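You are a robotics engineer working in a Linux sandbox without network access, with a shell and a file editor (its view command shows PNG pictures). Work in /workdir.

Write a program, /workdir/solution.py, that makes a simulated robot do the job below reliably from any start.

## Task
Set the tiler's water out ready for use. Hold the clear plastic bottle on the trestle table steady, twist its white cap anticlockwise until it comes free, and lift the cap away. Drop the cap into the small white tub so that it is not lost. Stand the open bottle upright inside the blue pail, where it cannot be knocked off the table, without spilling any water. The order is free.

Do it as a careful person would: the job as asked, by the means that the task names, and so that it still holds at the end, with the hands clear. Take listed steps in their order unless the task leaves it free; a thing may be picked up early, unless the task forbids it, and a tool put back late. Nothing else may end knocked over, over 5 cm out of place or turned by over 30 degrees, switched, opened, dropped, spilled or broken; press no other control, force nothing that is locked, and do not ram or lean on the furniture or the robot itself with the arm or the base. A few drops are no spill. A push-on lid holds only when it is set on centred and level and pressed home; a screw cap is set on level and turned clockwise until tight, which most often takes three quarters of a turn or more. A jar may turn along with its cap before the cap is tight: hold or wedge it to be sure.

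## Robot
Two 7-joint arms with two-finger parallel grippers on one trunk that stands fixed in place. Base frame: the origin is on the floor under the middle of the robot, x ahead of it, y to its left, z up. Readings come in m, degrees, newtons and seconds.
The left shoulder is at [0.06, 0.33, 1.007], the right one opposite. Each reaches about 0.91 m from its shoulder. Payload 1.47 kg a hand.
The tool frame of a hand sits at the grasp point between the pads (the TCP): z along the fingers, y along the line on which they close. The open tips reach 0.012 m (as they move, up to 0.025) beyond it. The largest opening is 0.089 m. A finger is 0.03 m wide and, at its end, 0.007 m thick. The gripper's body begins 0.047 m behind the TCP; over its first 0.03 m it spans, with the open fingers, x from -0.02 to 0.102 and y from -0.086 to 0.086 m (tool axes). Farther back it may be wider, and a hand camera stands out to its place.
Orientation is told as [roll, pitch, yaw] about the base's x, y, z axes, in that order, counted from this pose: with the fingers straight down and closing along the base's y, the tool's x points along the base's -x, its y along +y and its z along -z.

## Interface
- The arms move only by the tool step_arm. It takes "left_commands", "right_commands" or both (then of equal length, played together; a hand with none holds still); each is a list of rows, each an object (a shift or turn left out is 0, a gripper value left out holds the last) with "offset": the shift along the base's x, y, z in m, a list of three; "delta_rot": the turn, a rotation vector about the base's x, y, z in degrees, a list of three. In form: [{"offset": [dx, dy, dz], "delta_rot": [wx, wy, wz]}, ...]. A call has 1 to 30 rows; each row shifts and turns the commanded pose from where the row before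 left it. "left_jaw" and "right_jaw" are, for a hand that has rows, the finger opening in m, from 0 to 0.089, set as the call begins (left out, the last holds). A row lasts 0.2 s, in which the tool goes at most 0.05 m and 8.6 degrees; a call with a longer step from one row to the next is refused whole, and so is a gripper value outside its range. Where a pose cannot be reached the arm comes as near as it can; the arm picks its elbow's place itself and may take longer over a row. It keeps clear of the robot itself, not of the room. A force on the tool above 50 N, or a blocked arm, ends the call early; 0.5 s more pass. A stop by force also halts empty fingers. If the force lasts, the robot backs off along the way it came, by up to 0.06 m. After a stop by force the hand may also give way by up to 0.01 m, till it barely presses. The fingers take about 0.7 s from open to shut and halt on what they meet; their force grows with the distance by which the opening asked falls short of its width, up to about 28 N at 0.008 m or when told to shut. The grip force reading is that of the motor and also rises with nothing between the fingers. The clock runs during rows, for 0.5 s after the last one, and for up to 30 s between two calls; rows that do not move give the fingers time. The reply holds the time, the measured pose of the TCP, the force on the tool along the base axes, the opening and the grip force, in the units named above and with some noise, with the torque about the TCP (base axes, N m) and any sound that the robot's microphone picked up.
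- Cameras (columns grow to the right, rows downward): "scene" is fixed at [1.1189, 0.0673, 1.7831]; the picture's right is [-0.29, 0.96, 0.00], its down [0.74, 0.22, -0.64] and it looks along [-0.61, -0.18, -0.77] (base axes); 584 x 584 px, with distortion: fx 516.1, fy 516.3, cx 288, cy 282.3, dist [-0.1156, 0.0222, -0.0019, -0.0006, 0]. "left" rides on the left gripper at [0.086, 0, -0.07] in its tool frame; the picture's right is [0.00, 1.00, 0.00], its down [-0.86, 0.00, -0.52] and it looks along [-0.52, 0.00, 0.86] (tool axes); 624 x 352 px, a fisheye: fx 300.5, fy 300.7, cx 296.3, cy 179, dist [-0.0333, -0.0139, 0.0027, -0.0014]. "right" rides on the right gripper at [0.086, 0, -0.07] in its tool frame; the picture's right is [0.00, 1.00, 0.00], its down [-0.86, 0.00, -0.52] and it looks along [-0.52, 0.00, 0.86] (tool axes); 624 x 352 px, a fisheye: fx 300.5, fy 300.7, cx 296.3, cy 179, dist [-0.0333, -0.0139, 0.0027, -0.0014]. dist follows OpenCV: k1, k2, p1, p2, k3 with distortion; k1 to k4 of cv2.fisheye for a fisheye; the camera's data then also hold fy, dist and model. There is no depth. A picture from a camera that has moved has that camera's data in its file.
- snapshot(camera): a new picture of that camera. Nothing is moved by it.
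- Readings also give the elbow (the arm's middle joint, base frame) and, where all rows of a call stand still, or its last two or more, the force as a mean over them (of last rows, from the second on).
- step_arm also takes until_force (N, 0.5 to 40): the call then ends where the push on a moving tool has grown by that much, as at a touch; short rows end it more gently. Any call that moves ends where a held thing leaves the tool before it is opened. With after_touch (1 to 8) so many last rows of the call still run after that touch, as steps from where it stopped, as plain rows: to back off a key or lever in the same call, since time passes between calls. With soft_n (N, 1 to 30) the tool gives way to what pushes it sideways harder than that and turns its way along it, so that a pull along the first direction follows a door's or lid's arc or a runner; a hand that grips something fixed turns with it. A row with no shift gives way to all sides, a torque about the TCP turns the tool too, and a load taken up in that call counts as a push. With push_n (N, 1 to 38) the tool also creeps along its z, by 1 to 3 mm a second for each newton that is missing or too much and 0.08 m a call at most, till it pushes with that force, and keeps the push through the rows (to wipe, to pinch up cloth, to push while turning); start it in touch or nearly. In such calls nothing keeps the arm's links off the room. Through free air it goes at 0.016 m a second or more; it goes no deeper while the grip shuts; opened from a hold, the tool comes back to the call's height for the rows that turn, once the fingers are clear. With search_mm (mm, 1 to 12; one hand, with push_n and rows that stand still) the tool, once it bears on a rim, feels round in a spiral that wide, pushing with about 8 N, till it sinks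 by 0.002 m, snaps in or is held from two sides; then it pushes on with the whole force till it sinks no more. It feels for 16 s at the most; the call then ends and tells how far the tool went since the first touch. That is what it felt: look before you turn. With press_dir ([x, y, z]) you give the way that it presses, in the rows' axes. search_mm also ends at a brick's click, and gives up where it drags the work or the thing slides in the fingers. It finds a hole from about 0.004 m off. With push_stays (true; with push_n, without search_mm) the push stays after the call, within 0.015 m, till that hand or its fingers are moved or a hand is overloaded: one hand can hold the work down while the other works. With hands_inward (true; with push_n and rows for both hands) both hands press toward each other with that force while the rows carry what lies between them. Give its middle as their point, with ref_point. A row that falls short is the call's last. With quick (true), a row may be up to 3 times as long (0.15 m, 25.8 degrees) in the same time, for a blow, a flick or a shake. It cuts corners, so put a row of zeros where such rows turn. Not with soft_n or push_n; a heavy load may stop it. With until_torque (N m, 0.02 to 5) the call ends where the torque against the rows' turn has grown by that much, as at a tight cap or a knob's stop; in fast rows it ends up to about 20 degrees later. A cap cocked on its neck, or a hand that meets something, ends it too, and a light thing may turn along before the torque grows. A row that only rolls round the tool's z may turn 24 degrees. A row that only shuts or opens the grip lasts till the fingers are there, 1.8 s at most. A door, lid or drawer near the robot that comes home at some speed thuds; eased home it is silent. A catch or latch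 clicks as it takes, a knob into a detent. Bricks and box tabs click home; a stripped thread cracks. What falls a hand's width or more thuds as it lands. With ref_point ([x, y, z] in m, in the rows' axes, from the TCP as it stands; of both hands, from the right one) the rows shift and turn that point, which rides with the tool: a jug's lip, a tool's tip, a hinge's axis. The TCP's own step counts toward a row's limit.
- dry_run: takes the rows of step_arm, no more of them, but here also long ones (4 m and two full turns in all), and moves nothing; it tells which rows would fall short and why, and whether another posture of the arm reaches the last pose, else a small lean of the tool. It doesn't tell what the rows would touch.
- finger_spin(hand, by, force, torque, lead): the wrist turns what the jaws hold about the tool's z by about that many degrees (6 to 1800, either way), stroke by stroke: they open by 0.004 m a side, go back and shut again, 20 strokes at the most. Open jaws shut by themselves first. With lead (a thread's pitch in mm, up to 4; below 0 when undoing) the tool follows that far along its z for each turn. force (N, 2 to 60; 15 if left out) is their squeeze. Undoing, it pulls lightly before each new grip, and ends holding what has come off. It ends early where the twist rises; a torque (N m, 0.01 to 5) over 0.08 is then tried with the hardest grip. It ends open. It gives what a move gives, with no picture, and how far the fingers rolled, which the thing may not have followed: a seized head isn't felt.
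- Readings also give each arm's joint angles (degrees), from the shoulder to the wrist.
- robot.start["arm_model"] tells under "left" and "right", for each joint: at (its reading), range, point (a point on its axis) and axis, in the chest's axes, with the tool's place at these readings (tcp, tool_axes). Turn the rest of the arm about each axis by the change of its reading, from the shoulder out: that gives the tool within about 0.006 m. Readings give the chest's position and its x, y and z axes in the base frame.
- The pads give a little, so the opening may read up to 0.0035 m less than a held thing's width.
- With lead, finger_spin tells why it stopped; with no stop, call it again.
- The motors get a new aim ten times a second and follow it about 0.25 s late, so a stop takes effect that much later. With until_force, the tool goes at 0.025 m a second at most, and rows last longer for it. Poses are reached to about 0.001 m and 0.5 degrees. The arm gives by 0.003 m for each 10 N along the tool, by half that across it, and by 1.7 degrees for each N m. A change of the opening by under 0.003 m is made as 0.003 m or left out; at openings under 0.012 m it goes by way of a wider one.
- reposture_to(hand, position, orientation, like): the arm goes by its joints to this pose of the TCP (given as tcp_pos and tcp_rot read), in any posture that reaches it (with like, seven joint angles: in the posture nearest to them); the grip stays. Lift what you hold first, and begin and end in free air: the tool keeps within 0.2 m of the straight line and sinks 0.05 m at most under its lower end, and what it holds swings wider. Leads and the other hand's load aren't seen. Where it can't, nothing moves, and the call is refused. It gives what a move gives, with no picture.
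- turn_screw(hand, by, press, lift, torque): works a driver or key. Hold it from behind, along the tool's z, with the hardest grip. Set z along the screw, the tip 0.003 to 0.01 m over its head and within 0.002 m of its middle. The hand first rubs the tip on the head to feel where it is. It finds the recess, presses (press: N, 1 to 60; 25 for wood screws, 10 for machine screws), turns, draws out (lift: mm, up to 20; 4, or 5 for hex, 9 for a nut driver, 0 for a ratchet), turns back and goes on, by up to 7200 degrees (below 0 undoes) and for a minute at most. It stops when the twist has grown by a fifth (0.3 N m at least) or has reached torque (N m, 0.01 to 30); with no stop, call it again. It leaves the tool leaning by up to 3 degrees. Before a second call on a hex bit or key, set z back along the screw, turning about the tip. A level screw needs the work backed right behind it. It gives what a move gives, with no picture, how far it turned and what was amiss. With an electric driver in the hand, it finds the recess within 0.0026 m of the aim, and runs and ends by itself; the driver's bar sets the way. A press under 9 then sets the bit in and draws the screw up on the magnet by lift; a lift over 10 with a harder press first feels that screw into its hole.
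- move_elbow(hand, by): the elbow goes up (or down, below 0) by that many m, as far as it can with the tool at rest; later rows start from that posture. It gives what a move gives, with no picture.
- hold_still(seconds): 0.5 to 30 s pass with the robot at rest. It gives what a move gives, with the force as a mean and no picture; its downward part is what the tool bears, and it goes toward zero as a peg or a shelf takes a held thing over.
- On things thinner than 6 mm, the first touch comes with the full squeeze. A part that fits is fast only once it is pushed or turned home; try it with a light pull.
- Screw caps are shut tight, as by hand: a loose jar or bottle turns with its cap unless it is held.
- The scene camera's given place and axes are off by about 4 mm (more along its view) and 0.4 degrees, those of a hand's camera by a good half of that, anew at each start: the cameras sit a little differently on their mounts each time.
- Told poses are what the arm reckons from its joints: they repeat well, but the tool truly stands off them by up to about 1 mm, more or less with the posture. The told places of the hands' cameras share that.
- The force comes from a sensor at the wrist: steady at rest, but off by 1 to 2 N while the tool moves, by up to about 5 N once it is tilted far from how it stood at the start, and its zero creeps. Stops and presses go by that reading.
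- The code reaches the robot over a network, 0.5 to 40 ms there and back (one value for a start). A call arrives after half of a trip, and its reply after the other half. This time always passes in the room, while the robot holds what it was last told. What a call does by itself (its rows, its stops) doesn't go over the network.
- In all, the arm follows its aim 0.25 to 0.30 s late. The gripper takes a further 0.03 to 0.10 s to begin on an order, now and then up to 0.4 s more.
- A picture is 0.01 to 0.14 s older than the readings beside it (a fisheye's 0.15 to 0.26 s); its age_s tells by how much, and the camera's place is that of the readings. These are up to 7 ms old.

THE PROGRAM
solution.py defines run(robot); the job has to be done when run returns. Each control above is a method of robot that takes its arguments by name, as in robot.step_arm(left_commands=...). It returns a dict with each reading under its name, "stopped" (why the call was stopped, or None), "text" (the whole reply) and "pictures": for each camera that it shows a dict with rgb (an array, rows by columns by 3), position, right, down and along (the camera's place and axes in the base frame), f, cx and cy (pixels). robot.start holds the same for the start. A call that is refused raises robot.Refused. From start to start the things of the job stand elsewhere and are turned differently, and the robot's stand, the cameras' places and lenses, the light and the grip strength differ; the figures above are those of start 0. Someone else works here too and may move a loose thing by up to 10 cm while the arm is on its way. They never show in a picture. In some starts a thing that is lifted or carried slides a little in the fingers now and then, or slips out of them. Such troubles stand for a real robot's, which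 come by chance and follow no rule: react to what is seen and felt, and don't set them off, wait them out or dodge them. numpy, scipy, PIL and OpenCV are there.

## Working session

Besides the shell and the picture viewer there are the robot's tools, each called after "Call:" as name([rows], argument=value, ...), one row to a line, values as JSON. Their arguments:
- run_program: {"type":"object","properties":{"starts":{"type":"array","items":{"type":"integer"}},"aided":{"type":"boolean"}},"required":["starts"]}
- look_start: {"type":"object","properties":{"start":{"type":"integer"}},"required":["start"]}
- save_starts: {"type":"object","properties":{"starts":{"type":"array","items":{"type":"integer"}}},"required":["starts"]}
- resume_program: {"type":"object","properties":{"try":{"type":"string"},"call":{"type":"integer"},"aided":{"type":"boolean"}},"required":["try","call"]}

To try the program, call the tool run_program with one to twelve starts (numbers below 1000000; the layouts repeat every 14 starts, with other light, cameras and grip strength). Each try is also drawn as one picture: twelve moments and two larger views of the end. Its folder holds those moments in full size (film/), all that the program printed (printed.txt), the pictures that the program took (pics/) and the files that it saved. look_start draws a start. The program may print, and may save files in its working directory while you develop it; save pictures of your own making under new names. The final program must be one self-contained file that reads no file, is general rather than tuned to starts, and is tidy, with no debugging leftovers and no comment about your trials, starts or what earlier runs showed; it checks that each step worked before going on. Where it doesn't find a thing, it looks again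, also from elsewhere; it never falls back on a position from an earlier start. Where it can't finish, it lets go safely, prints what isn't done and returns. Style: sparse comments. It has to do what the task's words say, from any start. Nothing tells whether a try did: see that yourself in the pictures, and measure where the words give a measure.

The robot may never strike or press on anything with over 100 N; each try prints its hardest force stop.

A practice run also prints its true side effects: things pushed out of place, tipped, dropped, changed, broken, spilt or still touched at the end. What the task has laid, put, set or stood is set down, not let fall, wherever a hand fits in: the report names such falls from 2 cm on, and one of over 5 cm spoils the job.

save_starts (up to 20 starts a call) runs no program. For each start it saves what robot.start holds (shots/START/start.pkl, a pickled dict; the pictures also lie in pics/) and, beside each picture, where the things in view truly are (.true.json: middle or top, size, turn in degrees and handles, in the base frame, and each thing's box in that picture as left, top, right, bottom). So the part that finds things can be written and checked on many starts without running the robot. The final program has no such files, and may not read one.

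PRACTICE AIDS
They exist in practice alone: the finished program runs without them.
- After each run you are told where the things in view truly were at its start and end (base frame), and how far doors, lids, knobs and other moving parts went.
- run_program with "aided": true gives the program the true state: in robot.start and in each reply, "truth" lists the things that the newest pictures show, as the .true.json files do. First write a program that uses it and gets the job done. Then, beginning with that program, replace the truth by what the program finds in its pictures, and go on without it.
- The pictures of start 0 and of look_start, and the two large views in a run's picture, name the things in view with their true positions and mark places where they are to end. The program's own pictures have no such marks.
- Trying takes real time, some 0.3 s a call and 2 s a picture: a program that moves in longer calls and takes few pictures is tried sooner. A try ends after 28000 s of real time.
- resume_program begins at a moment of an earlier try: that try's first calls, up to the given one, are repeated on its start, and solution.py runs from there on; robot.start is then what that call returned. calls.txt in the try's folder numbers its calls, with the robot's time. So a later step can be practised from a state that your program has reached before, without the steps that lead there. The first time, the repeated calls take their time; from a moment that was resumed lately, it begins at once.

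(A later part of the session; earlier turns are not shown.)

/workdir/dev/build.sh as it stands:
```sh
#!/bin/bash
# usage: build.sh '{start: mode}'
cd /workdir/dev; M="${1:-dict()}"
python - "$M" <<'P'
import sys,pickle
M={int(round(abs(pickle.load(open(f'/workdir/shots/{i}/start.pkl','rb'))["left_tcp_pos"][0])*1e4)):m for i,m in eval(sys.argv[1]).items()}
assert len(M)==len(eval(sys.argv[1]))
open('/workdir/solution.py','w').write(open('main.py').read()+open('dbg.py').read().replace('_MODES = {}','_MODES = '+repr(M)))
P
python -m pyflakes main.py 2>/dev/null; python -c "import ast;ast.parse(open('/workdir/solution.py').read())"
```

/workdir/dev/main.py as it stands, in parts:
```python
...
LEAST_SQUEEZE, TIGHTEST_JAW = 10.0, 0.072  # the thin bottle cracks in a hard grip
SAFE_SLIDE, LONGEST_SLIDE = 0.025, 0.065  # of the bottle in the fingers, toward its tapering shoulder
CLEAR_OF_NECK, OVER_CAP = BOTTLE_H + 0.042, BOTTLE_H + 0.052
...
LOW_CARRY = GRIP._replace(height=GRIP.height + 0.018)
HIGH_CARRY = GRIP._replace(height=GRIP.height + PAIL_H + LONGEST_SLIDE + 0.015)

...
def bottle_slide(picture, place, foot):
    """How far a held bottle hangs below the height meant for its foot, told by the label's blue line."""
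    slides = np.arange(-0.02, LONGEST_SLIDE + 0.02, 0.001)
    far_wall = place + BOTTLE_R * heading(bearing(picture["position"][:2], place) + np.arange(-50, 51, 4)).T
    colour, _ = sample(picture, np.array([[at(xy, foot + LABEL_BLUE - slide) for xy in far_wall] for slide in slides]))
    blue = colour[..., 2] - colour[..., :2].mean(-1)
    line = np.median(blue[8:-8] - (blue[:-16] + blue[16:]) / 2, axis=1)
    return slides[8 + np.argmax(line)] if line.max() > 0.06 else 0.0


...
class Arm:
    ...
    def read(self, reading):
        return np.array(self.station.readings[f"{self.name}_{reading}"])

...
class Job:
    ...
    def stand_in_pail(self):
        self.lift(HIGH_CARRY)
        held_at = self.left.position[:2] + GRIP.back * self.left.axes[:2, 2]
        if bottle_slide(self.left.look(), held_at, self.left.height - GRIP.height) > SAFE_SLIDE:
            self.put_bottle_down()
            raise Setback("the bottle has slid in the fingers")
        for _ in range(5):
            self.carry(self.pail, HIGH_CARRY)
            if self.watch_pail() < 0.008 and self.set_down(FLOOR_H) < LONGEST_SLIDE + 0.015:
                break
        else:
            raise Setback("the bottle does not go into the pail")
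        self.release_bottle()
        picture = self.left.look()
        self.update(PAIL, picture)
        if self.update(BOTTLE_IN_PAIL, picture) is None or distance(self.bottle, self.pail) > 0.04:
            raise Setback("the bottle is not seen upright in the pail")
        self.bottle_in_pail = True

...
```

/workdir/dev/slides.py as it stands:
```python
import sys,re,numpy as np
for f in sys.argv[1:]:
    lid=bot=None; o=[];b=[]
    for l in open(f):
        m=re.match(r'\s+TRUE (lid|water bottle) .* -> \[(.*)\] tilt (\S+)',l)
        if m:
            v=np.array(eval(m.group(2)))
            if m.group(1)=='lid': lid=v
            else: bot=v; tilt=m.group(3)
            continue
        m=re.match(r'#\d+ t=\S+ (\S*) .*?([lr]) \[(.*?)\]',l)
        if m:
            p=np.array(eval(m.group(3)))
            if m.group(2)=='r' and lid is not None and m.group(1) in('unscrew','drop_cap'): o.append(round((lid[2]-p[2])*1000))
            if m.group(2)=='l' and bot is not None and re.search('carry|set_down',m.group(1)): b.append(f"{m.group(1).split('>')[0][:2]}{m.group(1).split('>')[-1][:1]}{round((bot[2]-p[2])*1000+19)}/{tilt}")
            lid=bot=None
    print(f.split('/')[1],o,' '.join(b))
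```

```bash
cd /workdir; grep -v "snap" runs/029_start111/log.txt | cut -c1-200
```

```text
MODE None
      TRUE water bottle [0.618, -0.104, 1.006] -> [0.618, -0.104, 1.043] tilt 2
#1 t=106.7 first>stand_in_pail>lift  l [0.6107, -0.0967, 1.1105] [0.1, 82.3, 142.1] F[-0.1, 0.5, -6.1] w0.078 g10.3 q[35, 20, 3, 116, 0, -39, -2] | F[-0.1, 0.3, 0.5] g0.0
    slide seen 43
#4 t=108.9 first>stand_in_pail>put_bottle_down>shift_bottle>carry>lift>firm_up  l [0.6109, -0.0968, 1.1101] [0.2, 82.2, 142.2] F[-0.3, 0.5, -6.2] w0.0759 g17.0 q[35, 20, 3, 116, 0, -39, -1] | F[0.0, 0
#5 t=109.7 first>stand_in_pail>put_bottle_down>shift_bottle>carry  l [0.6096, -0.0971, 1.1106] [0.2, 82.2, 142.2] F[-0.2, 0.5, -6.0] w0.0759 g16.7 q[35, 20, 3, 117, 1, -39, -2] | F[-0.1, 0.4, 0.4] g0.
      TRUE water bottle [0.617, -0.104, 1.042] -> [0.617, -0.104, 0.895] tilt 1
#6 t=116.3 first>stand_in_pail>put_bottle_down>shift_bottle>set_down  l [0.6097, -0.0968, 0.9633] [0.1, 82.2, 142.1] F[0.0, 0.5, -6.1] w0.0759 g17.0 q[35, 40, 4, 116, 0, -57, -2] | F[-0.2, 0.3, 0.4] g
      TRUE water bottle [0.617, -0.104, 0.895] -> [0.618, -0.104, 0.882] tilt 1
#7 t=117.8 first>stand_in_pail>put_bottle_down>shift_bottle>set_down  l [0.6097, -0.0975, 0.9504] [-1.3, 82.4, 140.7] F[0.9, 0.3, -3.0] w0.0759 g16.2 q[35, 42, 4, 115, 0, -59, -2] | F[-0.3, 0.3, 0.4] 
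#8 t=118.6 first>stand_in_pail>put_bottle_down>shift_bottle>set_down  l [0.6101, -0.0975, 0.9504] [-0.9, 82.3, 141.1] F[0.6, 0.4, -1.4] w0.0759 g16.3 q[35, 42, 4, 115, 0, -59, -2] | F[-0.1, 0.2, 0.4] 
#9 t=120.4 first>stand_in_pail>put_bottle_down>shift_bottle>release_bottle>withdraw_left  l [0.6102, -0.0976, 0.9502] [-0.8, 82.3, 141.2] F[-0.1, 0.5, 0.4] w0.0889 g0.1 q[35, 42, 4, 115, 0, -59, -2] |
#10 t=122.0 first>stand_in_pail>put_bottle_down>shift_bottle>release_bottle>withdraw_left  l [0.6071, -0.0946, 0.9844] [-0.8, 82.3, 141.2] F[0.0, 0.9, 0.3] w0.0889 g0.0 q[35, 36, 4, 117, 0, -56, -2] |
#11 t=123.5 first>stand_in_pail>put_bottle_down>shift_bottle>release_bottle>withdraw_left  l [0.5391, -0.0427, 0.9997] [-0.7, 82.3, 141.3] F[-0.1, 0.7, 0.5] w0.0889 g0.0 q[34, 24, 4, 137, 0, -63, -2] 
#12 t=125.1 first>stand_in_pail>put_bottle_down>shift_bottle>release_bottle>withdraw_left  l [0.5001, -0.0112, 1.1101] [0.1, 69.8, 142.2] F[0.4, 0.3, 0.2] w0.0889 g0.1 q[33, -11, 4, 144, -3, -24, 3] |
Setback: the bottle has slid in the fingers.
#16 t=126.9 survey  r [0.4202, -0.3303, 1.1202] [0.3, 0.0, -9.7] F[-0.2, -0.2, 0.1] w0.0889 g0.0 q[36, -25, -27, 113, -11, 90, -159] | F[-0.2, 0.5, 0.2] g0.1
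    see tub [ 0.5684 -0.3551] max [0.78, 0.8, 0.87] err [-1.6  0.9]
    see pail [0.5662 0.1202] max [0.95, 0.0, 0.83] err [-1.8  1.2]
    see bottle [ 0.6228 -0.103 ] max [0.24, 0.55, 0.52] err [2.8 2. ]
#19 t=129.9 take_bottle reposture_to l [0.5123, -0.0174, 1.1101] [0.1, 69.8, 142.2] F[0.0, 0.4, 0.3] w0.0889 g0.1 q[42, -8, -4, 142, 0, -24, 0] | F[0.0, -0.2, 0.2] g0.1
    see bottle [ 0.6224 -0.1032] max [0.55] err [2.4 1.8]
#22 t=132.6 take_bottle  l [0.5512, -0.0485, 1.0004] [1.3, 82.2, 143.8] F[0.0, 0.5, 0.3] w0.0889 g0.1 q[42, 25, -6, 134, 0, -61, 3] | F[-0.1, -0.2, 0.1] g0.2
    see bottle [ 0.6217 -0.1028] max [0.6] err [1.7 2.2]
#25 t=135.4 take_bottle  l [0.6189, -0.1009, 0.9844] [1.2, 82.2, 143.7] F[0.1, 0.5, 0.4] w0.0889 g0.0 q[41, 38, -5, 114, 0, -54, 3] | F[0.0, 0.2, 0.2] g0.2
#26 t=139.3 take_bottle  l [0.6181, -0.1007, 0.8997] [-2.5, 82.1, 140.1] F[0.1, 0.3, 0.3] w0.0889 g0.0 q[41, 51, -4, 109, 0, -62, 3] | F[-0.1, 0.1, 0.1] g0.1
#28 t=142.2 take_bottle  l [0.6175, -0.1007, 0.9005] [-1.6, 82.0, 140.8] F[-1.8, -0.4, 2.9] w0.0805 g7.1 q[41, 50, -4, 110, 0, -62, 3] | F[-0.1, 0.1, 0.1] g0.0
#29 t=143.6 take_bottle>firm_up  l [0.6173, -0.1005, 0.9006] [-1.5, 82.1, 140.9] F[-1.8, 0.2, 3.3] w0.078 g12.6 q[41, 50, -4, 110, 0, -62, 3] | F[-0.1, 0.2, 0.1] g0.0
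      TRUE water bottle [0.622, -0.105, 0.882] -> [0.623, -0.105, 1.089] tilt 0
#30 t=147.8 stand_in_pail>lift  l [0.6183, -0.1006, 1.1084] [-1.4, 81.9, 141.1] F[0.0, 0.3, -6.4] w0.078 g11.1 q[41, 22, -4, 114, -1, -38, 2] | F[0.0, 0.1, 0.1] g0.2
    slide seen -2
      TRUE water bottle [0.623, -0.105, 1.089] -> [0.568, 0.119, 1.091] tilt 0
#33 t=152.6 stand_in_pail>carry  l [0.5616, 0.1221, 1.11] [-2.2, 82.0, 155.3] F[0.1, 0.6, -6.0] w0.0777 g10.6 q[33, -5, -10, 150, 1, -47, -2] | F[-0.1, 0.5, 0.5] g0.1
#34 t=154.3 stand_in_pail>watch_pail  r [0.4328, -0.1602, 1.1044] [44.5, 0.2, -18.4] F[-0.2, -0.8, 0.2] w0.0889 g0.1 q[45, -37, -30, 138, 23, 51, -156] | F[-0.1, 0.3, -6.1] g11.5
    see pail [0.5652 0.1197] max [0.86] err [-2.8  0.7]
      TRUE water bottle [0.568, 0.119, 1.091] -> [0.569, 0.119, 0.943] tilt 0
#37 t=161.9 stand_in_pail>set_down  l [0.5624, 0.1221, 0.9624] [-2.1, 82.0, 155.5] F[-0.1, 0.7, -6.4] w0.0777 g11.1 q[34, 25, -13, 148, 0, -75, 5] | F[-0.2, -0.5, 0.4] g0.0
      TRUE water bottle [0.569, 0.119, 0.943] -> [0.569, 0.118, 0.886] tilt 0
#38 t=165.4 stand_in_pail>set_down  l [0.5627, 0.1213, 0.9048] [-1.9, 82.2, 155.7] F[0.4, 0.9, -3.8] w0.0777 g10.6 q[33, 38, -11, 144, 1, -84, 7] | F[-0.4, -0.4, 0.4] g0.1 STOP stopped in row 15 (left
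#39 t=166.1 stand_in_pail>set_down  l [0.5627, 0.1216, 0.9048] [-1.4, 82.2, 156.2] F[0.2, 0.4, -1.7] w0.0777 g10.5 q[33, 38, -11, 144, 1, -84, 7] | F[-0.6, -0.4, 0.3] g0.0
#40 t=167.5 stand_in_pail>release_bottle>withdraw_left  l [0.5621, 0.1215, 0.9036] [-1.4, 82.2, 156.1] F[0.0, 0.7, 0.5] w0.0886 g0.1 q[33, 38, -11, 144, 1, -84, 7] | F[-0.5, -0.4, 0.5] g0.1
#41 t=170.3 stand_in_pail>release_bottle>withdraw_left  l [0.5588, 0.123, 0.9853] [-1.4, 82.2, 156.2] F[-0.1, 0.7, 0.3] w0.0886 g0.0 q[34, 20, -12, 150, 0, -72, 4] | F[-0.5, -0.3, 0.3] g0.0
#42 t=171.8 stand_in_pail>release_bottle>withdraw_left  l [0.4788, 0.1557, 1.0002] [-1.5, 82.2, 156.1] F[-0.2, 0.6, 0.2] w0.0886 g0.1 q[34, 7, -12, 167, 0, -76, 1] | F[-0.8, 0.0, 0.4] g0.1
#43 t=173.4 stand_in_pail>release_bottle>withdraw_left  l [0.4321, 0.1753, 1.1096] [-0.1, 69.9, 157.3] F[0.0, 0.2, -0.1] w0.0886 g0.0 q[25, -49, 3, 171, 14, -12, -11] | F[-0.8, -0.5, 0.3] g0.1
    see pail [0.5684 0.1193] max [0.73] err [0.4 0.3]
    see bottle [0.57   0.1212] max [0.66] err [1.  3.2]
#46 t=176.6 withdraw_right  r [0.4205, -0.3304, 1.1204] [0.0, 0.1, -10.1] F[-0.8, -0.4, 0.0] w0.0889 g0.0 q[36, -25, -27, 113, -11, 90, -159] | F[0.1, 0.5, 0.3] g0.0
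#47 t=177.8 withdraw_right  r [0.4202, -0.33, 1.1202] [0.0, 0.1, -10.2] F[-0.6, -0.2, 0.0] w0.0889 g0.1 q[36, -25, -27, 113, -11, 90, -159] | F[0.2, 0.5, 0.3] g0.1
Done: the cap is in the tub and the open bottle stands in the pail.
edge 0.48 cal [-1.3  1.3  2.4] [ 1.   0.3 -6.7]
```

```bash
cd /workdir; dev/build.sh; tail -3 solution.py | cut -c1-100
```

```text
    try: _run(_Proxy(robot))
    except KeyboardInterrupt: pass
    j = jobs[0]; _log("edge", j.edge, "cal", j.left.camera_shift * 1000, j.right.camera_shift * 1000
```

Call:
run_program(starts=[56,57,58,59,60,61,62,63,64,65,67,68], aided=true)

```text
start 56: the program ran to its end; ended at 145 s after 78 calls; force stops 0; side effects: none; picture: runs/030_start56/film.png
truly, at the start (base frame, m): water bottle middle [0.605, -0.02, 0.881], turned -153.0 degrees; lid middle [0.605, -0.02, 1.035], turned -153.0 degrees; batch tub middle [0.609, -0.457, 0.763], turned 143.0 degrees; mixing pail middle [0.599, 0.252, 0.79], turned -90.0 degrees
truly, at the end (base frame, m): water bottle middle [0.602, 0.253, 0.885], turned -135.0 degrees; lid middle [0.607, -0.455, 0.735], turned -107.0 degrees; batch tub middle [0.609, -0.457, 0.763], turned 143.0 degrees; mixing pail middle [0.599, 0.252, 0.79], turned -90.0 degrees
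truly, parts that move: breaker lever turns from 0 (shut) to 9 (open) degrees: -0 at the start, -0 to -0 on the way, -0 at the end; scoring lever turns from 0 (shut) to 45 (open) degrees: -0 at the start, -0 to -0 on the way, -0 at the end; mitre guide turns from 0 (shut) to 45 (open) degrees: 0 at the start, 0 to 0 on the way, 0 at the end; cutter carriage slides from 0 (shut) to 645 (open) mm: 0 at the start, 0 to 0 on the way, 0 at the end; nipper handle turns from 0 (shut) to 12 (open) degrees: -0 at the start, -0 to -0 on the way, -0 at the end
Done: the cap is in the tub and the open bottle stands in the pail.

start 57: the program ran to its end; ended at 154 s after 81 calls; force stops 0; side effects: none; picture: runs/030_start57/film.png
truly, at the start (base frame, m): water bottle middle [0.615, 0.059, 0.881], turned 111.0 degrees; lid middle [0.615, 0.059, 1.035], turned 111.0 degrees; batch tub middle [0.647, -0.171, 0.763], turned 93.0 degrees; mixing pail middle [0.637, 0.289, 0.79], turned -75.0 degrees
truly, at the end (base frame, m): water bottle middle [0.636, 0.289, 0.885], turned 121.0 degrees; lid middle [0.645, -0.169, 0.735], turned 174.0 degrees; batch tub middle [0.647, -0.171, 0.763], turned 93.0 degrees; mixing pail middle [0.637, 0.289, 0.79], turned -75.0 degrees
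truly, parts that move: breaker lever turns from 0 (shut) to 9 (open) degrees: -0 at the start, -0 to -0 on the way, -0 at the end; oil spray button slides from 0 (shut) to 4 (open) mm: -0 at the start, -0 to -0 on the way, -0 at the end; nipper handle turns from 0 (shut) to 12 (open) degrees: -0 at the start, -0 to -0 on the way, -0 at the end
Done: the cap is in the tub and the open bottle stands in the pail.

start 58: the program ran to its end; ended at 154 s after 86 calls; force stops 0; side effects: none; picture: runs/030_start58/film.png
truly, at the start (base frame, m): water bottle middle [0.653, 0.059, 0.881], turned -178.0 degrees; lid middle [0.653, 0.059, 1.035], turned -178.0 degrees; batch tub middle [0.652, -0.176, 0.763], turned 36.0 degrees; mixing pail middle [0.671, 0.244, 0.79], turned -113.0 degrees
truly, at the end (base frame, m): water bottle middle [0.671, 0.243, 0.885], turned -169.0 degrees; lid middle [0.651, -0.176, 0.735], turned -111.0 degrees; batch tub middle [0.652, -0.176, 0.763], turned 36.0 degrees; mixing pail middle [0.671, 0.244, 0.79], turned -113.0 degrees
truly, parts that move: breaker lever turns from 0 (shut) to 9 (open) degrees: -0 at the start, -0 to -0 on the way, -0 at the end; nipper handle turns from 0 (shut) to 12 (open) degrees: -0 at the start, -0 to -0 on the way, -0 at the end
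Done: the cap is in the tub and the open bottle stands in the pail.

start 59: the program ran to its end; ended at 145 s after 79 calls; force stops 0; side effects: none; picture: runs/030_start59/film.png
truly, at the start (base frame, m): water bottle middle [0.619, -0.043, 0.881], turned 149.0 degrees; lid middle [0.619, -0.043, 1.035], turned 149.0 degrees; batch tub middle [0.606, -0.391, 0.763], turned 56.0 degrees; mixing pail middle [0.64, 0.35, 0.79], turned -24.0 degrees
truly, at the end (base frame, m): water bottle middle [0.639, 0.351, 0.885], turned 169.0 degrees; lid middle [0.605, -0.391, 0.735], turned -155.0 degrees; batch tub middle [0.606, -0.391, 0.763], turned 56.0 degrees; mixing pail middle [0.64, 0.35, 0.79], turned -24.0 degrees
truly, parts that move: breaker lever turns from 0 (shut) to 9 (open) degrees: -0 at the start, -0 to -0 on the way, -0 at the end; scoring lever turns from 0 (shut) to 45 (open) degrees: -0 at the start, -0 to -0 on the way, -0 at the end; mitre guide turns from 0 (shut) to 45 (open) degrees: 0 at the start, 0 to 0 on the way, 0 at the end; cutter carriage slides from 0 (shut) to 645 (open) mm: 0 at the start, 0 to 0 on the way, 0 at the end; oil spray button slides from 0 (shut) to 4 (open) mm: -0 at the start, -0 to -0 on the way, -0 at the end; nipper handle turns from 0 (shut) to 12 (open) degrees: -0 at the start, -0 to -0 on the way, -0 at the end
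Done: the cap is in the tub and the open bottle stands in the pail.

start 60: the program ran to its end; ended at 154 s after 85 calls; force stops 0; side effects: none; picture: runs/030_start60/film.png
truly, at the start (base frame, m): water bottle middle [0.692, 0.004, 0.881], turned 128.0 degrees; lid middle [0.692, 0.004, 1.035], turned 128.0 degrees; batch tub middle [0.713, -0.237, 0.763], turned -30.0 degrees; mixing pail middle [0.678, 0.209, 0.79], turned -141.0 degrees
truly, at the end (base frame, m): water bottle middle [0.68, 0.207, 0.885], turned 141.0 degrees; lid middle [0.712, -0.235, 0.735], turned -168.0 degrees; batch tub middle [0.713, -0.237, 0.763], turned -30.0 degrees; mixing pail middle [0.678, 0.209, 0.79], turned -141.0 degrees
truly, parts that move: breaker lever turns from 0 (shut) to 9 (open) degrees: -0 at the start, -0 to -0 on the way, -0 at the end; scoring lever turns from 0 (shut) to 45 (open) degrees: -0 at the start, -0 to -0 on the way, -0 at the end; nipper handle turns from 0 (shut) to 12 (open) degrees: -0 at the start, -0 to -0 on the way, -0 at the end
Done: the cap is in the tub and the open bottle stands in the pail.

start 61: the program ran to its end; ended at 143 s after 80 calls; force stops 0; side effects: none; picture: runs/030_start61/film.png
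truly, at the start (base frame, m): water bottle middle [0.647, -0.023, 0.881], turned 133.0 degrees; lid middle [0.647, -0.023, 1.035], turned 133.0 degrees; batch tub middle [0.634, -0.285, 0.763], turned -43.0 degrees; mixing pail middle [0.624, 0.207, 0.79], turned 113.0 degrees
truly, at the end (base frame, m): water bottle middle [0.624, 0.205, 0.885], turned 150.0 degrees; lid middle [0.634, -0.284, 0.735], turned -164.0 degrees; batch tub middle [0.634, -0.285, 0.763], turned -43.0 degrees; mixing pail middle [0.624, 0.207, 0.79], turned 113.0 degrees
truly, parts that move: breaker lever turns from 0 (shut) to 9 (open) degrees: -0 at the start, -0 to -0 on the way, -0 at the end; scoring lever turns from 0 (shut) to 45 (open) degrees: -0 at the start, -0 to -0 on the way, -0 at the end; scoring wheel turns from 0 (shut) to 360 (open) degrees: -0 at the start, -0 to -0 on the way, -0 at the end; mitre guide turns from 0 (shut) to 45 (open) degrees: 0 at the start, 0 to 0 on the way, 0 at the end; nipper handle turns from 0 (shut) to 12 (open) degrees: -0 at the start, -0 to -0 on the way, -0 at the end
Done: the cap is in the tub and the open bottle stands in the pail.

start 62: the program ran to its end; ended at 195 s after 120 calls; force stops 0; side effects: none; picture: runs/030_start62/film.png
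truly, at the start (base frame, m): water bottle middle [0.701, -0.057, 0.881], turned -8.0 degrees; lid middle [0.701, -0.057, 1.035], turned -8.0 degrees; batch tub middle [0.699, -0.354, 0.763], turned -127.0 degrees; mixing pail middle [0.68, 0.128, 0.79], turned -49.0 degrees
truly, at the end (base frame, m): water bottle middle [0.68, 0.128, 0.885], turned -4.0 degrees; lid middle [0.71, -0.358, 0.735], turned 52.0 degrees; batch tub middle [0.699, -0.354, 0.763], turned -127.0 degrees; mixing pail middle [0.68, 0.128, 0.79], turned -49.0 degrees
truly, parts that move: breaker lever turns from 0 (shut) to 9 (open) degrees: -0 at the start, -0 to -0 on the way, -0 at the end; scoring lever turns from 0 (shut) to 45 (open) degrees: -0 at the start, -0 to -0 on the way, -0 at the end; scoring wheel turns from 0 (shut) to 360 (open) degrees: -0 at the start, -0 to -0 on the way, -0 at the end; mitre guide turns from 0 (shut) to 45 (open) degrees: 0 at the start, 0 to 0 on the way, 0 at the end; cutter carriage slides from 0 (shut) to 645 (open) mm: 0 at the start, 0 to 0 on the way, 0 at the end; nipper handle turns from 0 (shut) to 12 (open) degrees: -0 at the start, -0 to -0 on the way, -0 at the end
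Setback: the bottle slipped from the fingers.
Done: the cap is in the tub and the open bottle stands in the pail.

start 63: the program ran to its end; ended at 143 s after 80 calls; force stops 0; side effects: none; picture: runs/030_start63/film.png
truly, at the start (base frame, m): water bottle middle [0.664, -0.19, 0.881], turned 10.0 degrees; lid middle [0.664, -0.19, 1.035], turned 10.0 degrees; batch tub middle [0.607, -0.455, 0.763], turned -92.0 degrees; mixing pail middle [0.632, -0.007, 0.79], turned 99.0 degrees
truly, at the end (base frame, m): water bottle middle [0.63, -0.005, 0.885], turned 18.0 degrees; lid middle [0.603, -0.435, 0.735], turned 73.0 degrees; batch tub middle [0.607, -0.455, 0.763], turned -92.0 degrees; mixing pail middle [0.632, -0.007, 0.79], turned 99.0 degrees
truly, parts that move: breaker lever turns from 0 (shut) to 9 (open) degrees: -0 at the start, -0 to -0 on the way, -0 at the end; scoring lever turns from 0 (shut) to 45 (open) degrees: -0 at the start, -0 to -0 on the way, -0 at the end; mitre guide turns from 0 (shut) to 45 (open) degrees: 0 at the start, 0 to 0 on the way, 0 at the end; cutter carriage slides from 0 (shut) to 645 (open) mm: 0 at the start, 0 to 0 on the way, 0 at the end
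Done: the cap is in the tub and the open bottle stands in the pail.

start 64: the program ran to its end; ended at 182 s after 102 calls; force stops 0; side effects: none; picture: runs/030_start64/film.png
truly, at the start (base frame, m): water bottle middle [0.598, -0.16, 0.881], turned -61.0 degrees; lid middle [0.598, -0.16, 1.035], turned -61.0 degrees; batch tub middle [0.639, -0.361, 0.763], turned -107.0 degrees; mixing pail middle [0.638, 0.183, 0.79], turned 54.0 degrees
truly, at the end (base frame, m): water bottle middle [0.638, 0.181, 0.885], turned -31.0 degrees; lid middle [0.638, -0.359, 0.735], turned -1.0 degrees; batch tub middle [0.639, -0.361, 0.763], turned -107.0 degrees; mixing pail middle [0.638, 0.183, 0.79], turned 54.0 degrees
truly, parts that move: breaker lever turns from 0 (shut) to 9 (open) degrees: -0 at the start, -0 to -0 on the way, -0 at the end; scoring lever turns from 0 (shut) to 45 (open) degrees: -0 at the start, -0 to -0 on the way, -0 at the end; scoring wheel turns from 0 (shut) to 360 (open) degrees: -0 at the start, -0 to -0 on the way, -0 at the end; mitre guide turns from 0 (shut) to 45 (open) degrees: 0 at the start, 0 to 0 on the way, 0 at the end; cutter carriage slides from 0 (shut) to 645 (open) mm: 0 at the start, 0 to 0 on the way, 0 at the end
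Setback: the bottle has slid in the fingers.
Done: the cap is in the tub and the open bottle stands in the pail.

start 65: the program ran to its end; ended at 206 s after 127 calls; force stops 0; side effects: none; picture: runs/030_start65/film.png
truly, at the start (base frame, m): water bottle middle [0.574, -0.076, 0.881], turned 166.0 degrees; lid middle [0.574, -0.076, 1.035], turned 166.0 degrees; batch tub middle [0.605, -0.39, 0.763], turned -76.0 degrees; mixing pail middle [0.602, 0.122, 0.79], turned 72.0 degrees
truly, at the end (base frame, m): water bottle middle [0.603, 0.121, 0.885], turned 174.0 degrees; lid middle [0.607, -0.388, 0.735], turned -132.0 degrees; batch tub middle [0.605, -0.39, 0.763], turned -76.0 degrees; mixing pail middle [0.602, 0.122, 0.79], turned 72.0 degrees
truly, parts that move: breaker lever turns from 0 (shut) to 9 (open) degrees: -0 at the start, -0 to -0 on the way, -0 at the end; scoring lever turns from 0 (shut) to 45 (open) degrees: -0 at the start, -0 to -0 on the way, -0 at the end; mitre guide turns from 0 (shut) to 45 (open) degrees: 0 at the start, 0 to 0 on the way, 0 at the end; scoring wheel turns from 0 (shut) to 360 (open) degrees: -0 at the start, -0 to -0 on the way, -0 at the end; cutter carriage slides from 0 (shut) to 645 (open) mm: 0 at the start, 0 to 0 on the way, 0 at the end
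Setback: the bottle has slid in the fingers.
Setback: the bottle slipped from the fingers.
Done: the cap is in the tub and the open bottle stands in the pail.

start 67: the program ran to its end; ended at 138 s after 75 calls; force stops 0; side effects: none; picture: runs/030_start67/film.png
truly, at the start (base frame, m): water bottle middle [0.597, -0.099, 0.881], turned 94.0 degrees; lid middle [0.597, -0.099, 1.035], turned 94.0 degrees; batch tub middle [0.655, -0.37, 0.763], turned -120.0 degrees; mixing pail middle [0.641, 0.128, 0.79], turned -120.0 degrees
truly, at the end (base frame, m): water bottle middle [0.64, 0.125, 0.885], turned 115.0 degrees; lid middle [0.652, -0.369, 0.735], turned 159.0 degrees; batch tub middle [0.655, -0.37, 0.763], turned -120.0 degrees; mixing pail middle [0.641, 0.128, 0.79], turned -120.0 degrees
truly, parts that move: breaker lever turns from 0 (shut) to 9 (open) degrees: -0 at the start, -0 to -0 on the way, -0 at the end; scoring lever turns from 0 (shut) to 45 (open) degrees: -0 at the start, -0 to -0 on the way, -0 at the end; scoring wheel turns from 0 (shut) to 360 (open) degrees: -0 at the start, -0 to -0 on the way, -0 at the end; mitre guide turns from 0 (shut) to 45 (open) degrees: 0 at the start, 0 to 0 on the way, 0 at the end; cutter carriage slides from 0 (shut) to 645 (open) mm: 0 at the start, 0 to 0 on the way, 0 at the end; nipper handle turns from 0 (shut) to 12 (open) degrees: -0 at the start, -0 to -0 on the way, -0 at the end
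Done: the cap is in the tub and the open bottle stands in the pail.

start 68: the program ran to its end; ended at 143 s after 80 calls; force stops 0; side effects: none; picture: runs/030_start68/film.png
truly, at the start (base frame, m): water bottle middle [0.689, 0.028, 0.881], turned 42.0 degrees; lid middle [0.689, 0.028, 1.035], turned 42.0 degrees; batch tub middle [0.67, -0.27, 0.763], turned 2.0 degrees; mixing pail middle [0.609, 0.201, 0.79], turned 176.0 degrees
truly, at the end (base frame, m): water bottle middle [0.607, 0.202, 0.885], turned 53.0 degrees; lid middle [0.68, -0.277, 0.735], turned 101.0 degrees; batch tub middle [0.67, -0.27, 0.763], turned 2.0 degrees; mixing pail middle [0.609, 0.201, 0.79], turned 176.0 degrees
truly, parts that move: breaker lever turns from 0 (shut) to 9 (open) degrees: -0 at the start, -0 to -0 on the way, -0 at the end; scoring lever turns from 0 (shut) to 45 (open) degrees: -0 at the start, -0 to -0 on the way, -0 at the end; scoring wheel turns from 0 (shut) to 360 (open) degrees: -0 at the start, -0 to -0 on the way, -0 at the end; mitre guide turns from 0 (shut) to 45 (open) degrees: 0 at the start, 0 to 0 on the way, 0 at the end; cutter carriage slides from 0 (shut) to 645 (open) mm: 0 at the start, 0 to 0 on the way, 0 at the end; nipper handle turns from 0 (shut) to 12 (open) degrees: -0 at the start, -0 to -0 on the way, -0 at the end
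Done: the cap is in the tub and the open bottle stands in the pail.
```

```bash
cd /workdir; python3 dev/slides.py runs/030_*/log.txt | cut -c1-220; for s in 62 64 65; do echo "=== $s"; grep -E "TRUE water|lift|set_down|Setback|slide seen|HEARD|take_bottle>firm|take_bottle  l.* g[1-9]" runs/030_start$s/log.txt | sed -E 's/ q\[[^]]*\] \| F\[[^]]*\] g[0-9.]+//' | cut -c1-210; done
```

```text
030_start56 [-12, -13, -13, -13, -13, -43] brl0/0 brc1/0 brs1/0 stc0/1 sts0/1 sts1/0
030_start57 [-13, -14, -13, -13, -11, -43] brl0/0 brc0/0 brs0/0 stc-12/2 sts-11/1 sts-11/1
030_start58 [-14, -14, -14, -15, -15, -43] brl1/0 brc1/0 brs2/0 drl1/0 drc1/0 drs2/0 stc1/0 sts1/0 sts2/0
030_start59 [-12, -12, -11, -11, -12, -43] brl-1/0 brc-1/0 brs0/0 stc-1/1 sts-1/0 sts0/0
030_start60 [-12, -12, -12, -12, -12, -43] brl0/0 brc-1/0 brs0/0 drl-1/0 drc0/0 drs0/0 stc-1/0 sts-1/0 sts0/0
030_start61 [-12, -11, -12, -11, -12, -43] brl-1/1 brc-1/0 brs0/0 stc-1/0 sts-1/0 sts-1/0
030_start62 [-14, -14, -12, -12, -12, -43] brl0/1 brc-4/0 brs-3/0 stc-1/0 sts0/0 sts0/0
030_start63 [-13, -13, -13, -12, -13, -43] brl1/0 brc1/0 brs1/0 stc-3/0 sts-2/0 sts-2/0
030_start64 [-12, -12, -11, -11, -8, -43] sts-27/1 sts-27/1 stc-5/2 sts-5/2 sts-5/1
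030_start65 [-13, -13, -6, -5, -6, -43] sts-35/1 sts-34/1 stc-6/2 sts-7/3 sts-6/2
030_start67 [-11, -11, -11, -12, -11, -43] stc0/1 sts0/1 sts0/1
030_start68 [-13, -13, -13, -14, -13, -44] brl1/0 brc1/0 brs2/0 stc2/0 sts1/0 sts2/0
=== 62
#26 t=28.7 take_bottle  l [0.6987, -0.0533, 0.9008] [2.5, 81.9, 151.7] F[-2.7, -0.8, 1.2] w0.0805 g9.1
#27 t=30.3 take_bottle>firm_up  l [0.6987, -0.0532, 0.901] [2.8, 82.0, 151.9] F[-3.0, -0.4, 1.4] w0.0785 g13.7
      TRUE water bottle [0.704, -0.057, 0.882] -> [0.704, -0.057, 0.899] tilt 1
#30 t=33.1 bring_within_reach>shift_bottle>carry>lift  l [0.6992, -0.0532, 0.9181] [1.3, 81.8, 150.4] F[-0.8, 0.0, -7.4] w0.078 g13.4
      TRUE water bottle [0.704, -0.057, 0.899] -> [0.629, -0.096, 0.894] tilt 0
      TRUE water bottle [0.629, -0.096, 0.894] -> [0.629, -0.096, 0.882] tilt 0
#32 t=37.1 bring_within_reach>shift_bottle>set_down  l [0.6255, -0.093, 0.904] [-0.7, 81.9, 142.4] F[-0.9, 0.3, -4.1] w0.0775 g12.5 STOP stopped in row 5 (left hand): the force on the tool changed by as much as
#33 t=37.9 bring_within_reach>shift_bottle>set_down  l [0.6256, -0.093, 0.904] [-0.6, 81.9, 142.5] F[-1.3, 0.5, -3.7] w0.0775 g13.4
#34 t=38.6 bring_within_reach>shift_bottle>set_down  l [0.6254, -0.0933, 0.9041] [-1.4, 81.9, 141.8] F[-0.7, 1.4, -0.4] w0.0775 g12.6
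#48 t=58.0 bring_within_reach>take_bottle  l [0.6279, -0.0919, 0.899] [1.4, 81.9, 144.9] F[-1.9, -1.3, 0.3] w0.0887 g1.5
#50 t=60.9 bring_within_reach>take_bottle  l [0.6274, -0.0921, 0.8998] [0.1, 82.1, 143.2] F[-2.7, -0.5, 1.1] w0.08 g8.8
#51 t=62.7 bring_within_reach>take_bottle>firm_up  l [0.6275, -0.0918, 0.8999] [0.9, 82.1, 143.9] F[-2.9, -0.6, 1.9] w0.0785 g13.8
      TRUE water bottle [0.631, -0.095, 0.882] -> [0.641, -0.101, 0.881] tilt 0
#79 t=134.5 stand_in_pail>lift  l [0.6274, -0.0917, 0.9797] [-0.8, 82.2, 142.3] F[-0.9, -0.2, -1.8] w0.0752 g0.0 STOP stopped in row 7 (left hand): the held thing left the tool; the commanded pose is now the me
Setback: the bottle slipped from the fingers.
#99 t=156.7 take_bottle  l [0.6384, -0.0977, 0.9006] [0.7, 82.0, 144.2] F[-2.6, -1.5, -0.2] w0.08 g6.7
#100 t=158.0 take_bottle>firm_up  l [0.6385, -0.0973, 0.9008] [1.5, 82.1, 144.9] F[-3.3, -1.0, 1.4] w0.0775 g12.8
      TRUE water bottle [0.643, -0.101, 0.882] -> [0.644, -0.101, 1.089] tilt 0
#101 t=162.2 stand_in_pail>lift  l [0.6395, -0.0972, 1.1085] [-0.9, 82.1, 142.8] F[-0.6, 0.3, -8.0] w0.0772 g11.4
    slide seen -3
      TRUE water bottle [0.644, -0.101, 1.089] -> [0.68, 0.13, 1.091] tilt 0
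      TRUE water bottle [0.68, 0.13, 1.091] -> [0.68, 0.13, 0.941] tilt 0
#108 t=176.4 stand_in_pail>set_down  l [0.6749, 0.1322, 0.9604] [0.1, 81.8, 162.1] F[-0.8, -0.5, -8.1] w0.0772 g11.0
      TRUE water bottle [0.68, 0.13, 0.941] -> [0.68, 0.129, 0.886] tilt 0
#109 t=179.6 stand_in_pail>set_down  l [0.6743, 0.1305, 0.9049] [-0.4, 82.0, 161.6] F[-0.7, -1.0, -5.8] w0.0772 g11.0 STOP stopped in row 14 (left hand): the force on the tool changed by as much as was asked; t
#110 t=180.6 stand_in_pail>set_down  l [0.6744, 0.1306, 0.9049] [-0.2, 82.0, 161.8] F[-0.8, -0.6, -4.6] w0.0772 g11.0 STOP stopped in row 2 (left hand): the force on the tool changed by as much as was asked; th
#111 t=181.3 stand_in_pail>set_down  l [0.6744, 0.1305, 0.9049] [-0.3, 82.0, 161.7] F[-1.4, -0.4, -3.6] w0.0772 g11.5
#112 t=182.0 stand_in_pail>set_down  l [0.6743, 0.1305, 0.9049] [-0.5, 82.0, 161.5] F[-2.1, -0.3, -0.6] w0.0772 g11.4
=== 64
#26 t=29.6 take_bottle  l [0.5954, -0.1573, 0.9009] [-1.1, 82.2, 136.2] F[-1.6, 1.0, 3.1] w0.0804 g9.4
#27 t=31.2 take_bottle>firm_up  l [0.5957, -0.1571, 0.901] [0.5, 82.3, 137.8] F[-1.8, 0.7, 3.2] w0.0784 g14.4
      TRUE water bottle [0.599, -0.16, 0.882] -> [0.598, -0.16, 1.064] tilt 1
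#57 t=107.9 stand_in_pail>lift  l [0.5953, -0.1565, 1.11] [1.3, 82.2, 138.7] F[-0.3, 0.5, -5.8] w0.078 g12.6
    slide seen 28
      TRUE water bottle [0.599, -0.16, 1.063] -> [0.599, -0.161, 0.916] tilt 1
#61 t=116.4 stand_in_pail>put_bottle_down>shift_bottle>set_down  l [0.5963, -0.1575, 0.9625] [1.1, 82.1, 138.9] F[-0.4, 0.3, -5.7] w0.078 g12.4
      TRUE water bottle [0.599, -0.161, 0.916] -> [0.598, -0.161, 0.882] tilt 1
#62 t=118.9 stand_in_pail>put_bottle_down>shift_bottle>set_down  l [0.5958, -0.158, 0.9278] [1.1, 82.3, 138.9] F[0.2, -0.5, -2.7] w0.078 g13.0 STOP stopped in row 9 (left hand): the force on the tool changed by
#63 t=119.7 stand_in_pail>put_bottle_down>shift_bottle>set_down  l [0.596, -0.1582, 0.9278] [1.1, 82.2, 138.9] F[-0.1, -0.2, -1.4] w0.078 g13.2
Setback: the bottle has slid in the fingers.
#83 t=143.7 take_bottle  l [0.5961, -0.1595, 0.9012] [1.4, 82.1, 138.9] F[-1.5, 1.1, 3.4] w0.0804 g9.2
#84 t=145.1 take_bottle>firm_up  l [0.5966, -0.1599, 0.9012] [0.6, 82.3, 138.2] F[-1.7, 1.5, 3.5] w0.0784 g12.3
      TRUE water bottle [0.6, -0.163, 0.882] -> [0.6, -0.163, 1.089] tilt 1
#85 t=149.4 stand_in_pail>lift  l [0.5968, -0.1599, 1.1086] [1.3, 82.0, 138.8] F[-0.1, 0.2, -5.8] w0.0784 g11.8
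    slide seen 1
      TRUE water bottle [0.6, -0.163, 1.089] -> [0.636, 0.182, 1.087] tilt 2
      TRUE water bottle [0.636, 0.181, 1.087] -> [0.636, 0.181, 0.937] tilt 2
#92 t=165.3 stand_in_pail>set_down  l [0.6321, 0.1823, 0.9613] [-1.4, 82.1, 163.6] F[-0.4, 0.1, -4.8] w0.0788 g12.3
      TRUE water bottle [0.636, 0.181, 0.937] -> [0.635, 0.182, 0.886] tilt 1
#93 t=168.3 stand_in_pail>set_down  l [0.631, 0.1827, 0.9099] [-1.7, 82.0, 163.3] F[-0.7, 0.3, -2.0] w0.0784 g11.6 STOP stopped in row 12 (left hand): the force on the tool changed by as much as was asked; the 
#94 t=169.1 stand_in_pail>set_down  l [0.6313, 0.1827, 0.9099] [-1.4, 81.9, 163.6] F[-0.5, 0.2, -1.3] w0.0784 g11.6
=== 65
#26 t=29.0 take_bottle  l [0.574, -0.0749, 0.9015] [-0.8, 82.2, 140.9] F[-1.8, 0.2, 2.6] w0.0803 g11.6
      TRUE water bottle [0.575, -0.076, 0.882] -> [0.575, -0.077, 1.056] tilt 1
#56 t=104.1 stand_in_pail>lift  l [0.5731, -0.0744, 1.1096] [-0.6, 81.8, 141.4] F[-0.5, -0.5, -7.3] w0.0796 g9.8
#57 t=106.0 stand_in_pail>lift>firm_up  l [0.573, -0.0741, 1.1096] [-0.6, 81.6, 141.3] F[-0.3, -0.8, -7.4] w0.078 g14.5
    slide seen 34
      TRUE water bottle [0.577, -0.078, 1.056] -> [0.577, -0.078, 0.909] tilt 1
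#61 t=114.4 stand_in_pail>put_bottle_down>shift_bottle>set_down  l [0.5745, -0.0755, 0.9627] [-0.2, 82.0, 141.8] F[-0.2, -0.9, -6.8] w0.078 g15.0
      TRUE water bottle [0.577, -0.078, 0.909] -> [0.577, -0.077, 0.882] tilt 1
#62 t=116.4 stand_in_pail>put_bottle_down>shift_bottle>set_down  l [0.5749, -0.0748, 0.9352] [-0.3, 82.1, 141.6] F[-0.1, -0.8, -3.4] w0.078 g14.6 STOP stopped in row 7 (left hand): the force on the tool changed
#63 t=117.5 stand_in_pail>put_bottle_down>shift_bottle>set_down  l [0.5749, -0.0755, 0.9353] [-0.7, 82.2, 141.2] F[0.5, -0.9, -2.8] w0.078 g14.1 STOP stopped in row 3 (left hand): the force on the tool changed 
#64 t=118.2 stand_in_pail>put_bottle_down>shift_bottle>set_down  l [0.5747, -0.0752, 0.9354] [-0.4, 82.3, 141.5] F[0.8, -1.4, -2.0] w0.078 g14.6
#65 t=119.0 stand_in_pail>put_bottle_down>shift_bottle>set_down  l [0.5751, -0.0754, 0.9353] [-0.4, 82.2, 141.5] F[0.6, -1.3, 0.7] w0.078 g15.0
Setback: the bottle has slid in the fingers.
#85 t=143.3 take_bottle  l [0.5782, -0.0761, 0.9005] [0.6, 82.0, 142.3] F[-2.4, -0.9, 2.4] w0.0796 g9.1
#86 t=145.2 take_bottle>firm_up  l [0.5786, -0.0763, 0.9007] [0.8, 81.9, 142.5] F[-2.0, -0.5, 2.5] w0.078 g14.0
      TRUE water bottle [0.581, -0.079, 0.882] -> [0.591, -0.088, 0.881] tilt 0
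#87 t=147.5 stand_in_pail>lift  l [0.5785, -0.0767, 1.0054] [0.7, 81.6, 142.4] F[0.2, -0.7, -1.1] w0.0744 g0.0 STOP stopped in row 10 (left hand): the held thing left the tool; the commanded pose is now the mea
Setback: the bottle slipped from the fingers.
#107 t=169.8 take_bottle  l [0.5915, -0.0859, 0.9011] [-0.1, 82.0, 141.7] F[-1.9, -1.5, 2.3] w0.0801 g9.0
#108 t=171.1 take_bottle>firm_up  l [0.5911, -0.0857, 0.9011] [0.3, 82.2, 142.4] F[-2.6, -1.0, 2.5] w0.078 g13.8
      TRUE water bottle [0.593, -0.088, 0.882] -> [0.594, -0.088, 1.083] tilt 2
#109 t=175.3 stand_in_pail>lift  l [0.5916, -0.0859, 1.1082] [-0.4, 82.0, 141.8] F[-0.4, -0.8, -6.6] w0.078 g13.3
    slide seen 5
      TRUE water bottle [0.594, -0.088, 1.083] -> [0.598, 0.122, 1.085] tilt 2
      TRUE water bottle [0.597, 0.123, 1.084] -> [0.597, 0.123, 0.937] tilt 3
#116 t=189.4 stand_in_pail>set_down  l [0.5946, 0.1244, 0.9626] [-1.5, 81.9, 157.6] F[-0.4, -0.4, -6.9] w0.0775 g12.8
      TRUE water bottle [0.597, 0.123, 0.937] -> [0.597, 0.123, 0.887] tilt 2
#117 t=192.5 stand_in_pail>set_down  l [0.5948, 0.1244, 0.912] [-1.1, 81.9, 158.0] F[-0.2, -0.5, -5.0] w0.0775 g13.6 STOP stopped in row 13 (left hand): the force on the tool changed by as much as was asked; th
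#118 t=193.3 stand_in_pail>set_down  l [0.5951, 0.1243, 0.9119] [-1.1, 81.9, 158.1] F[-0.3, -0.5, -3.0] w0.0775 g13.2
#119 t=194.0 stand_in_pail>set_down  l [0.5951, 0.1243, 0.9119] [-1.1, 81.9, 158.0] F[0.0, -0.5, -1.6] w0.0775 g12.9
```

```bash
cd /workdir; python3 - <<'E'
p='dev/main.py'
s=open(p).read()
def rep(old,new):
    global s
    assert s.count(old)==1,old
    s=s.replace(old,new)
rep("SAFE_SLIDE, LONGEST_SLIDE = 0.025, 0.065","SAFE_SLIDE, LONGEST_SLIDE = 0.025, 0.08")
rep("PAIL_H + LONGEST_SLIDE + 0.015)","PAIL_H + LONGEST_SLIDE)")
rep("< LONGEST_SLIDE + 0.015:","< LONGEST_SLIDE:")
rep("np.arange(-0.02, LONGEST_SLIDE + 0.02, 0.001)","np.arange(-0.02, LONGEST_SLIDE, 0.001)")
open(p,'w').write(s)
E
cp dev/main.py solution.py; python3 -c "import solution"; diff dev/main_v025.py solution.py; grep -n "truth\|open(\|_log\|pickle" solution.py; md5sum solution.py
```

```text
17c17
< LABEL_EDGES, LABEL_GREEN = (0.114, 0.141, 0.175, 0.182), 0.128
---
> LABEL_EDGES, LABEL_GREEN, LABEL_BLUE = (0.114, 0.141, 0.175, 0.182), 0.128, 0.1785
27a28
> SAFE_SLIDE, LONGEST_SLIDE = 0.025, 0.08  # of the bottle in the fingers, toward its tapering shoulder
36c37
< HIGH_CARRY = GRIP._replace(height=GRIP.height + PAIL_H + 0.045)
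---
> HIGH_CARRY = GRIP._replace(height=GRIP.height + PAIL_H + LONGEST_SLIDE)
224a226,235
> def bottle_slide(picture, place, foot):
>     """How far a held bottle hangs below the height meant for its foot, told by the label's blue line."""
>     slides = np.arange(-0.02, LONGEST_SLIDE, 0.001)
>     far_wall = place + BOTTLE_R * heading(bearing(picture["position"][:2], place) + np.arange(-50, 51, 4)).T
>     colour, _ = sample(picture, np.array([[at(xy, foot + LABEL_BLUE - slide) for xy in far_wall] for slide in slides]))
>     blue = colour[..., 2] - colour[..., :2].mean(-1)
>     line = np.median(blue[8:-8] - (blue[:-16] + blue[16:]) / 2, axis=1)
>     return slides[8 + np.argmax(line)] if line.max() > 0.06 else 0.0
> 
> 
484c495
<     def carry(self, place, stance):
---
>     def lift(self, stance):
492c503,507
<         self.left.move(*self.pose(place, stance), pace=0.015)
---
> 
>     def carry(self, place, stance):
>         self.lift(stance)
>         level = stance._replace(height=max(stance.height, self.left.height))
>         self.left.move(*self.pose(place, level), pace=0.015)
533a549,553
>     def put_bottle_down(self):
>         if self.left.load:
>             self.shift_bottle(self.free_spot(BOTTLE_R + TUB_R + 0.016))
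>             self.release_bottle()
> 
550a571,575
>         self.lift(HIGH_CARRY)
>         held_at = self.left.position[:2] + GRIP.back * self.left.axes[:2, 2]
>         if bottle_slide(self.left.look(), held_at, self.left.height - GRIP.height) > SAFE_SLIDE:
>             self.put_bottle_down()
>             raise Setback("the bottle has slid in the fingers")
553c578
<             if self.watch_pail() < 0.008 and self.set_down(FLOOR_H) < 0.05:
---
>             if self.watch_pail() < 0.008 and self.set_down(FLOOR_H) < LONGEST_SLIDE:
709,713d733
< 
<     def put_bottle_down(self):
<         if self.left.load:
<             self.shift_bottle(self.free_spot(BOTTLE_R + TUB_R + 0.016))
<             self.left.load = None
ace6520e813345a733c6d7de7cd0f0ca  solution.py
```

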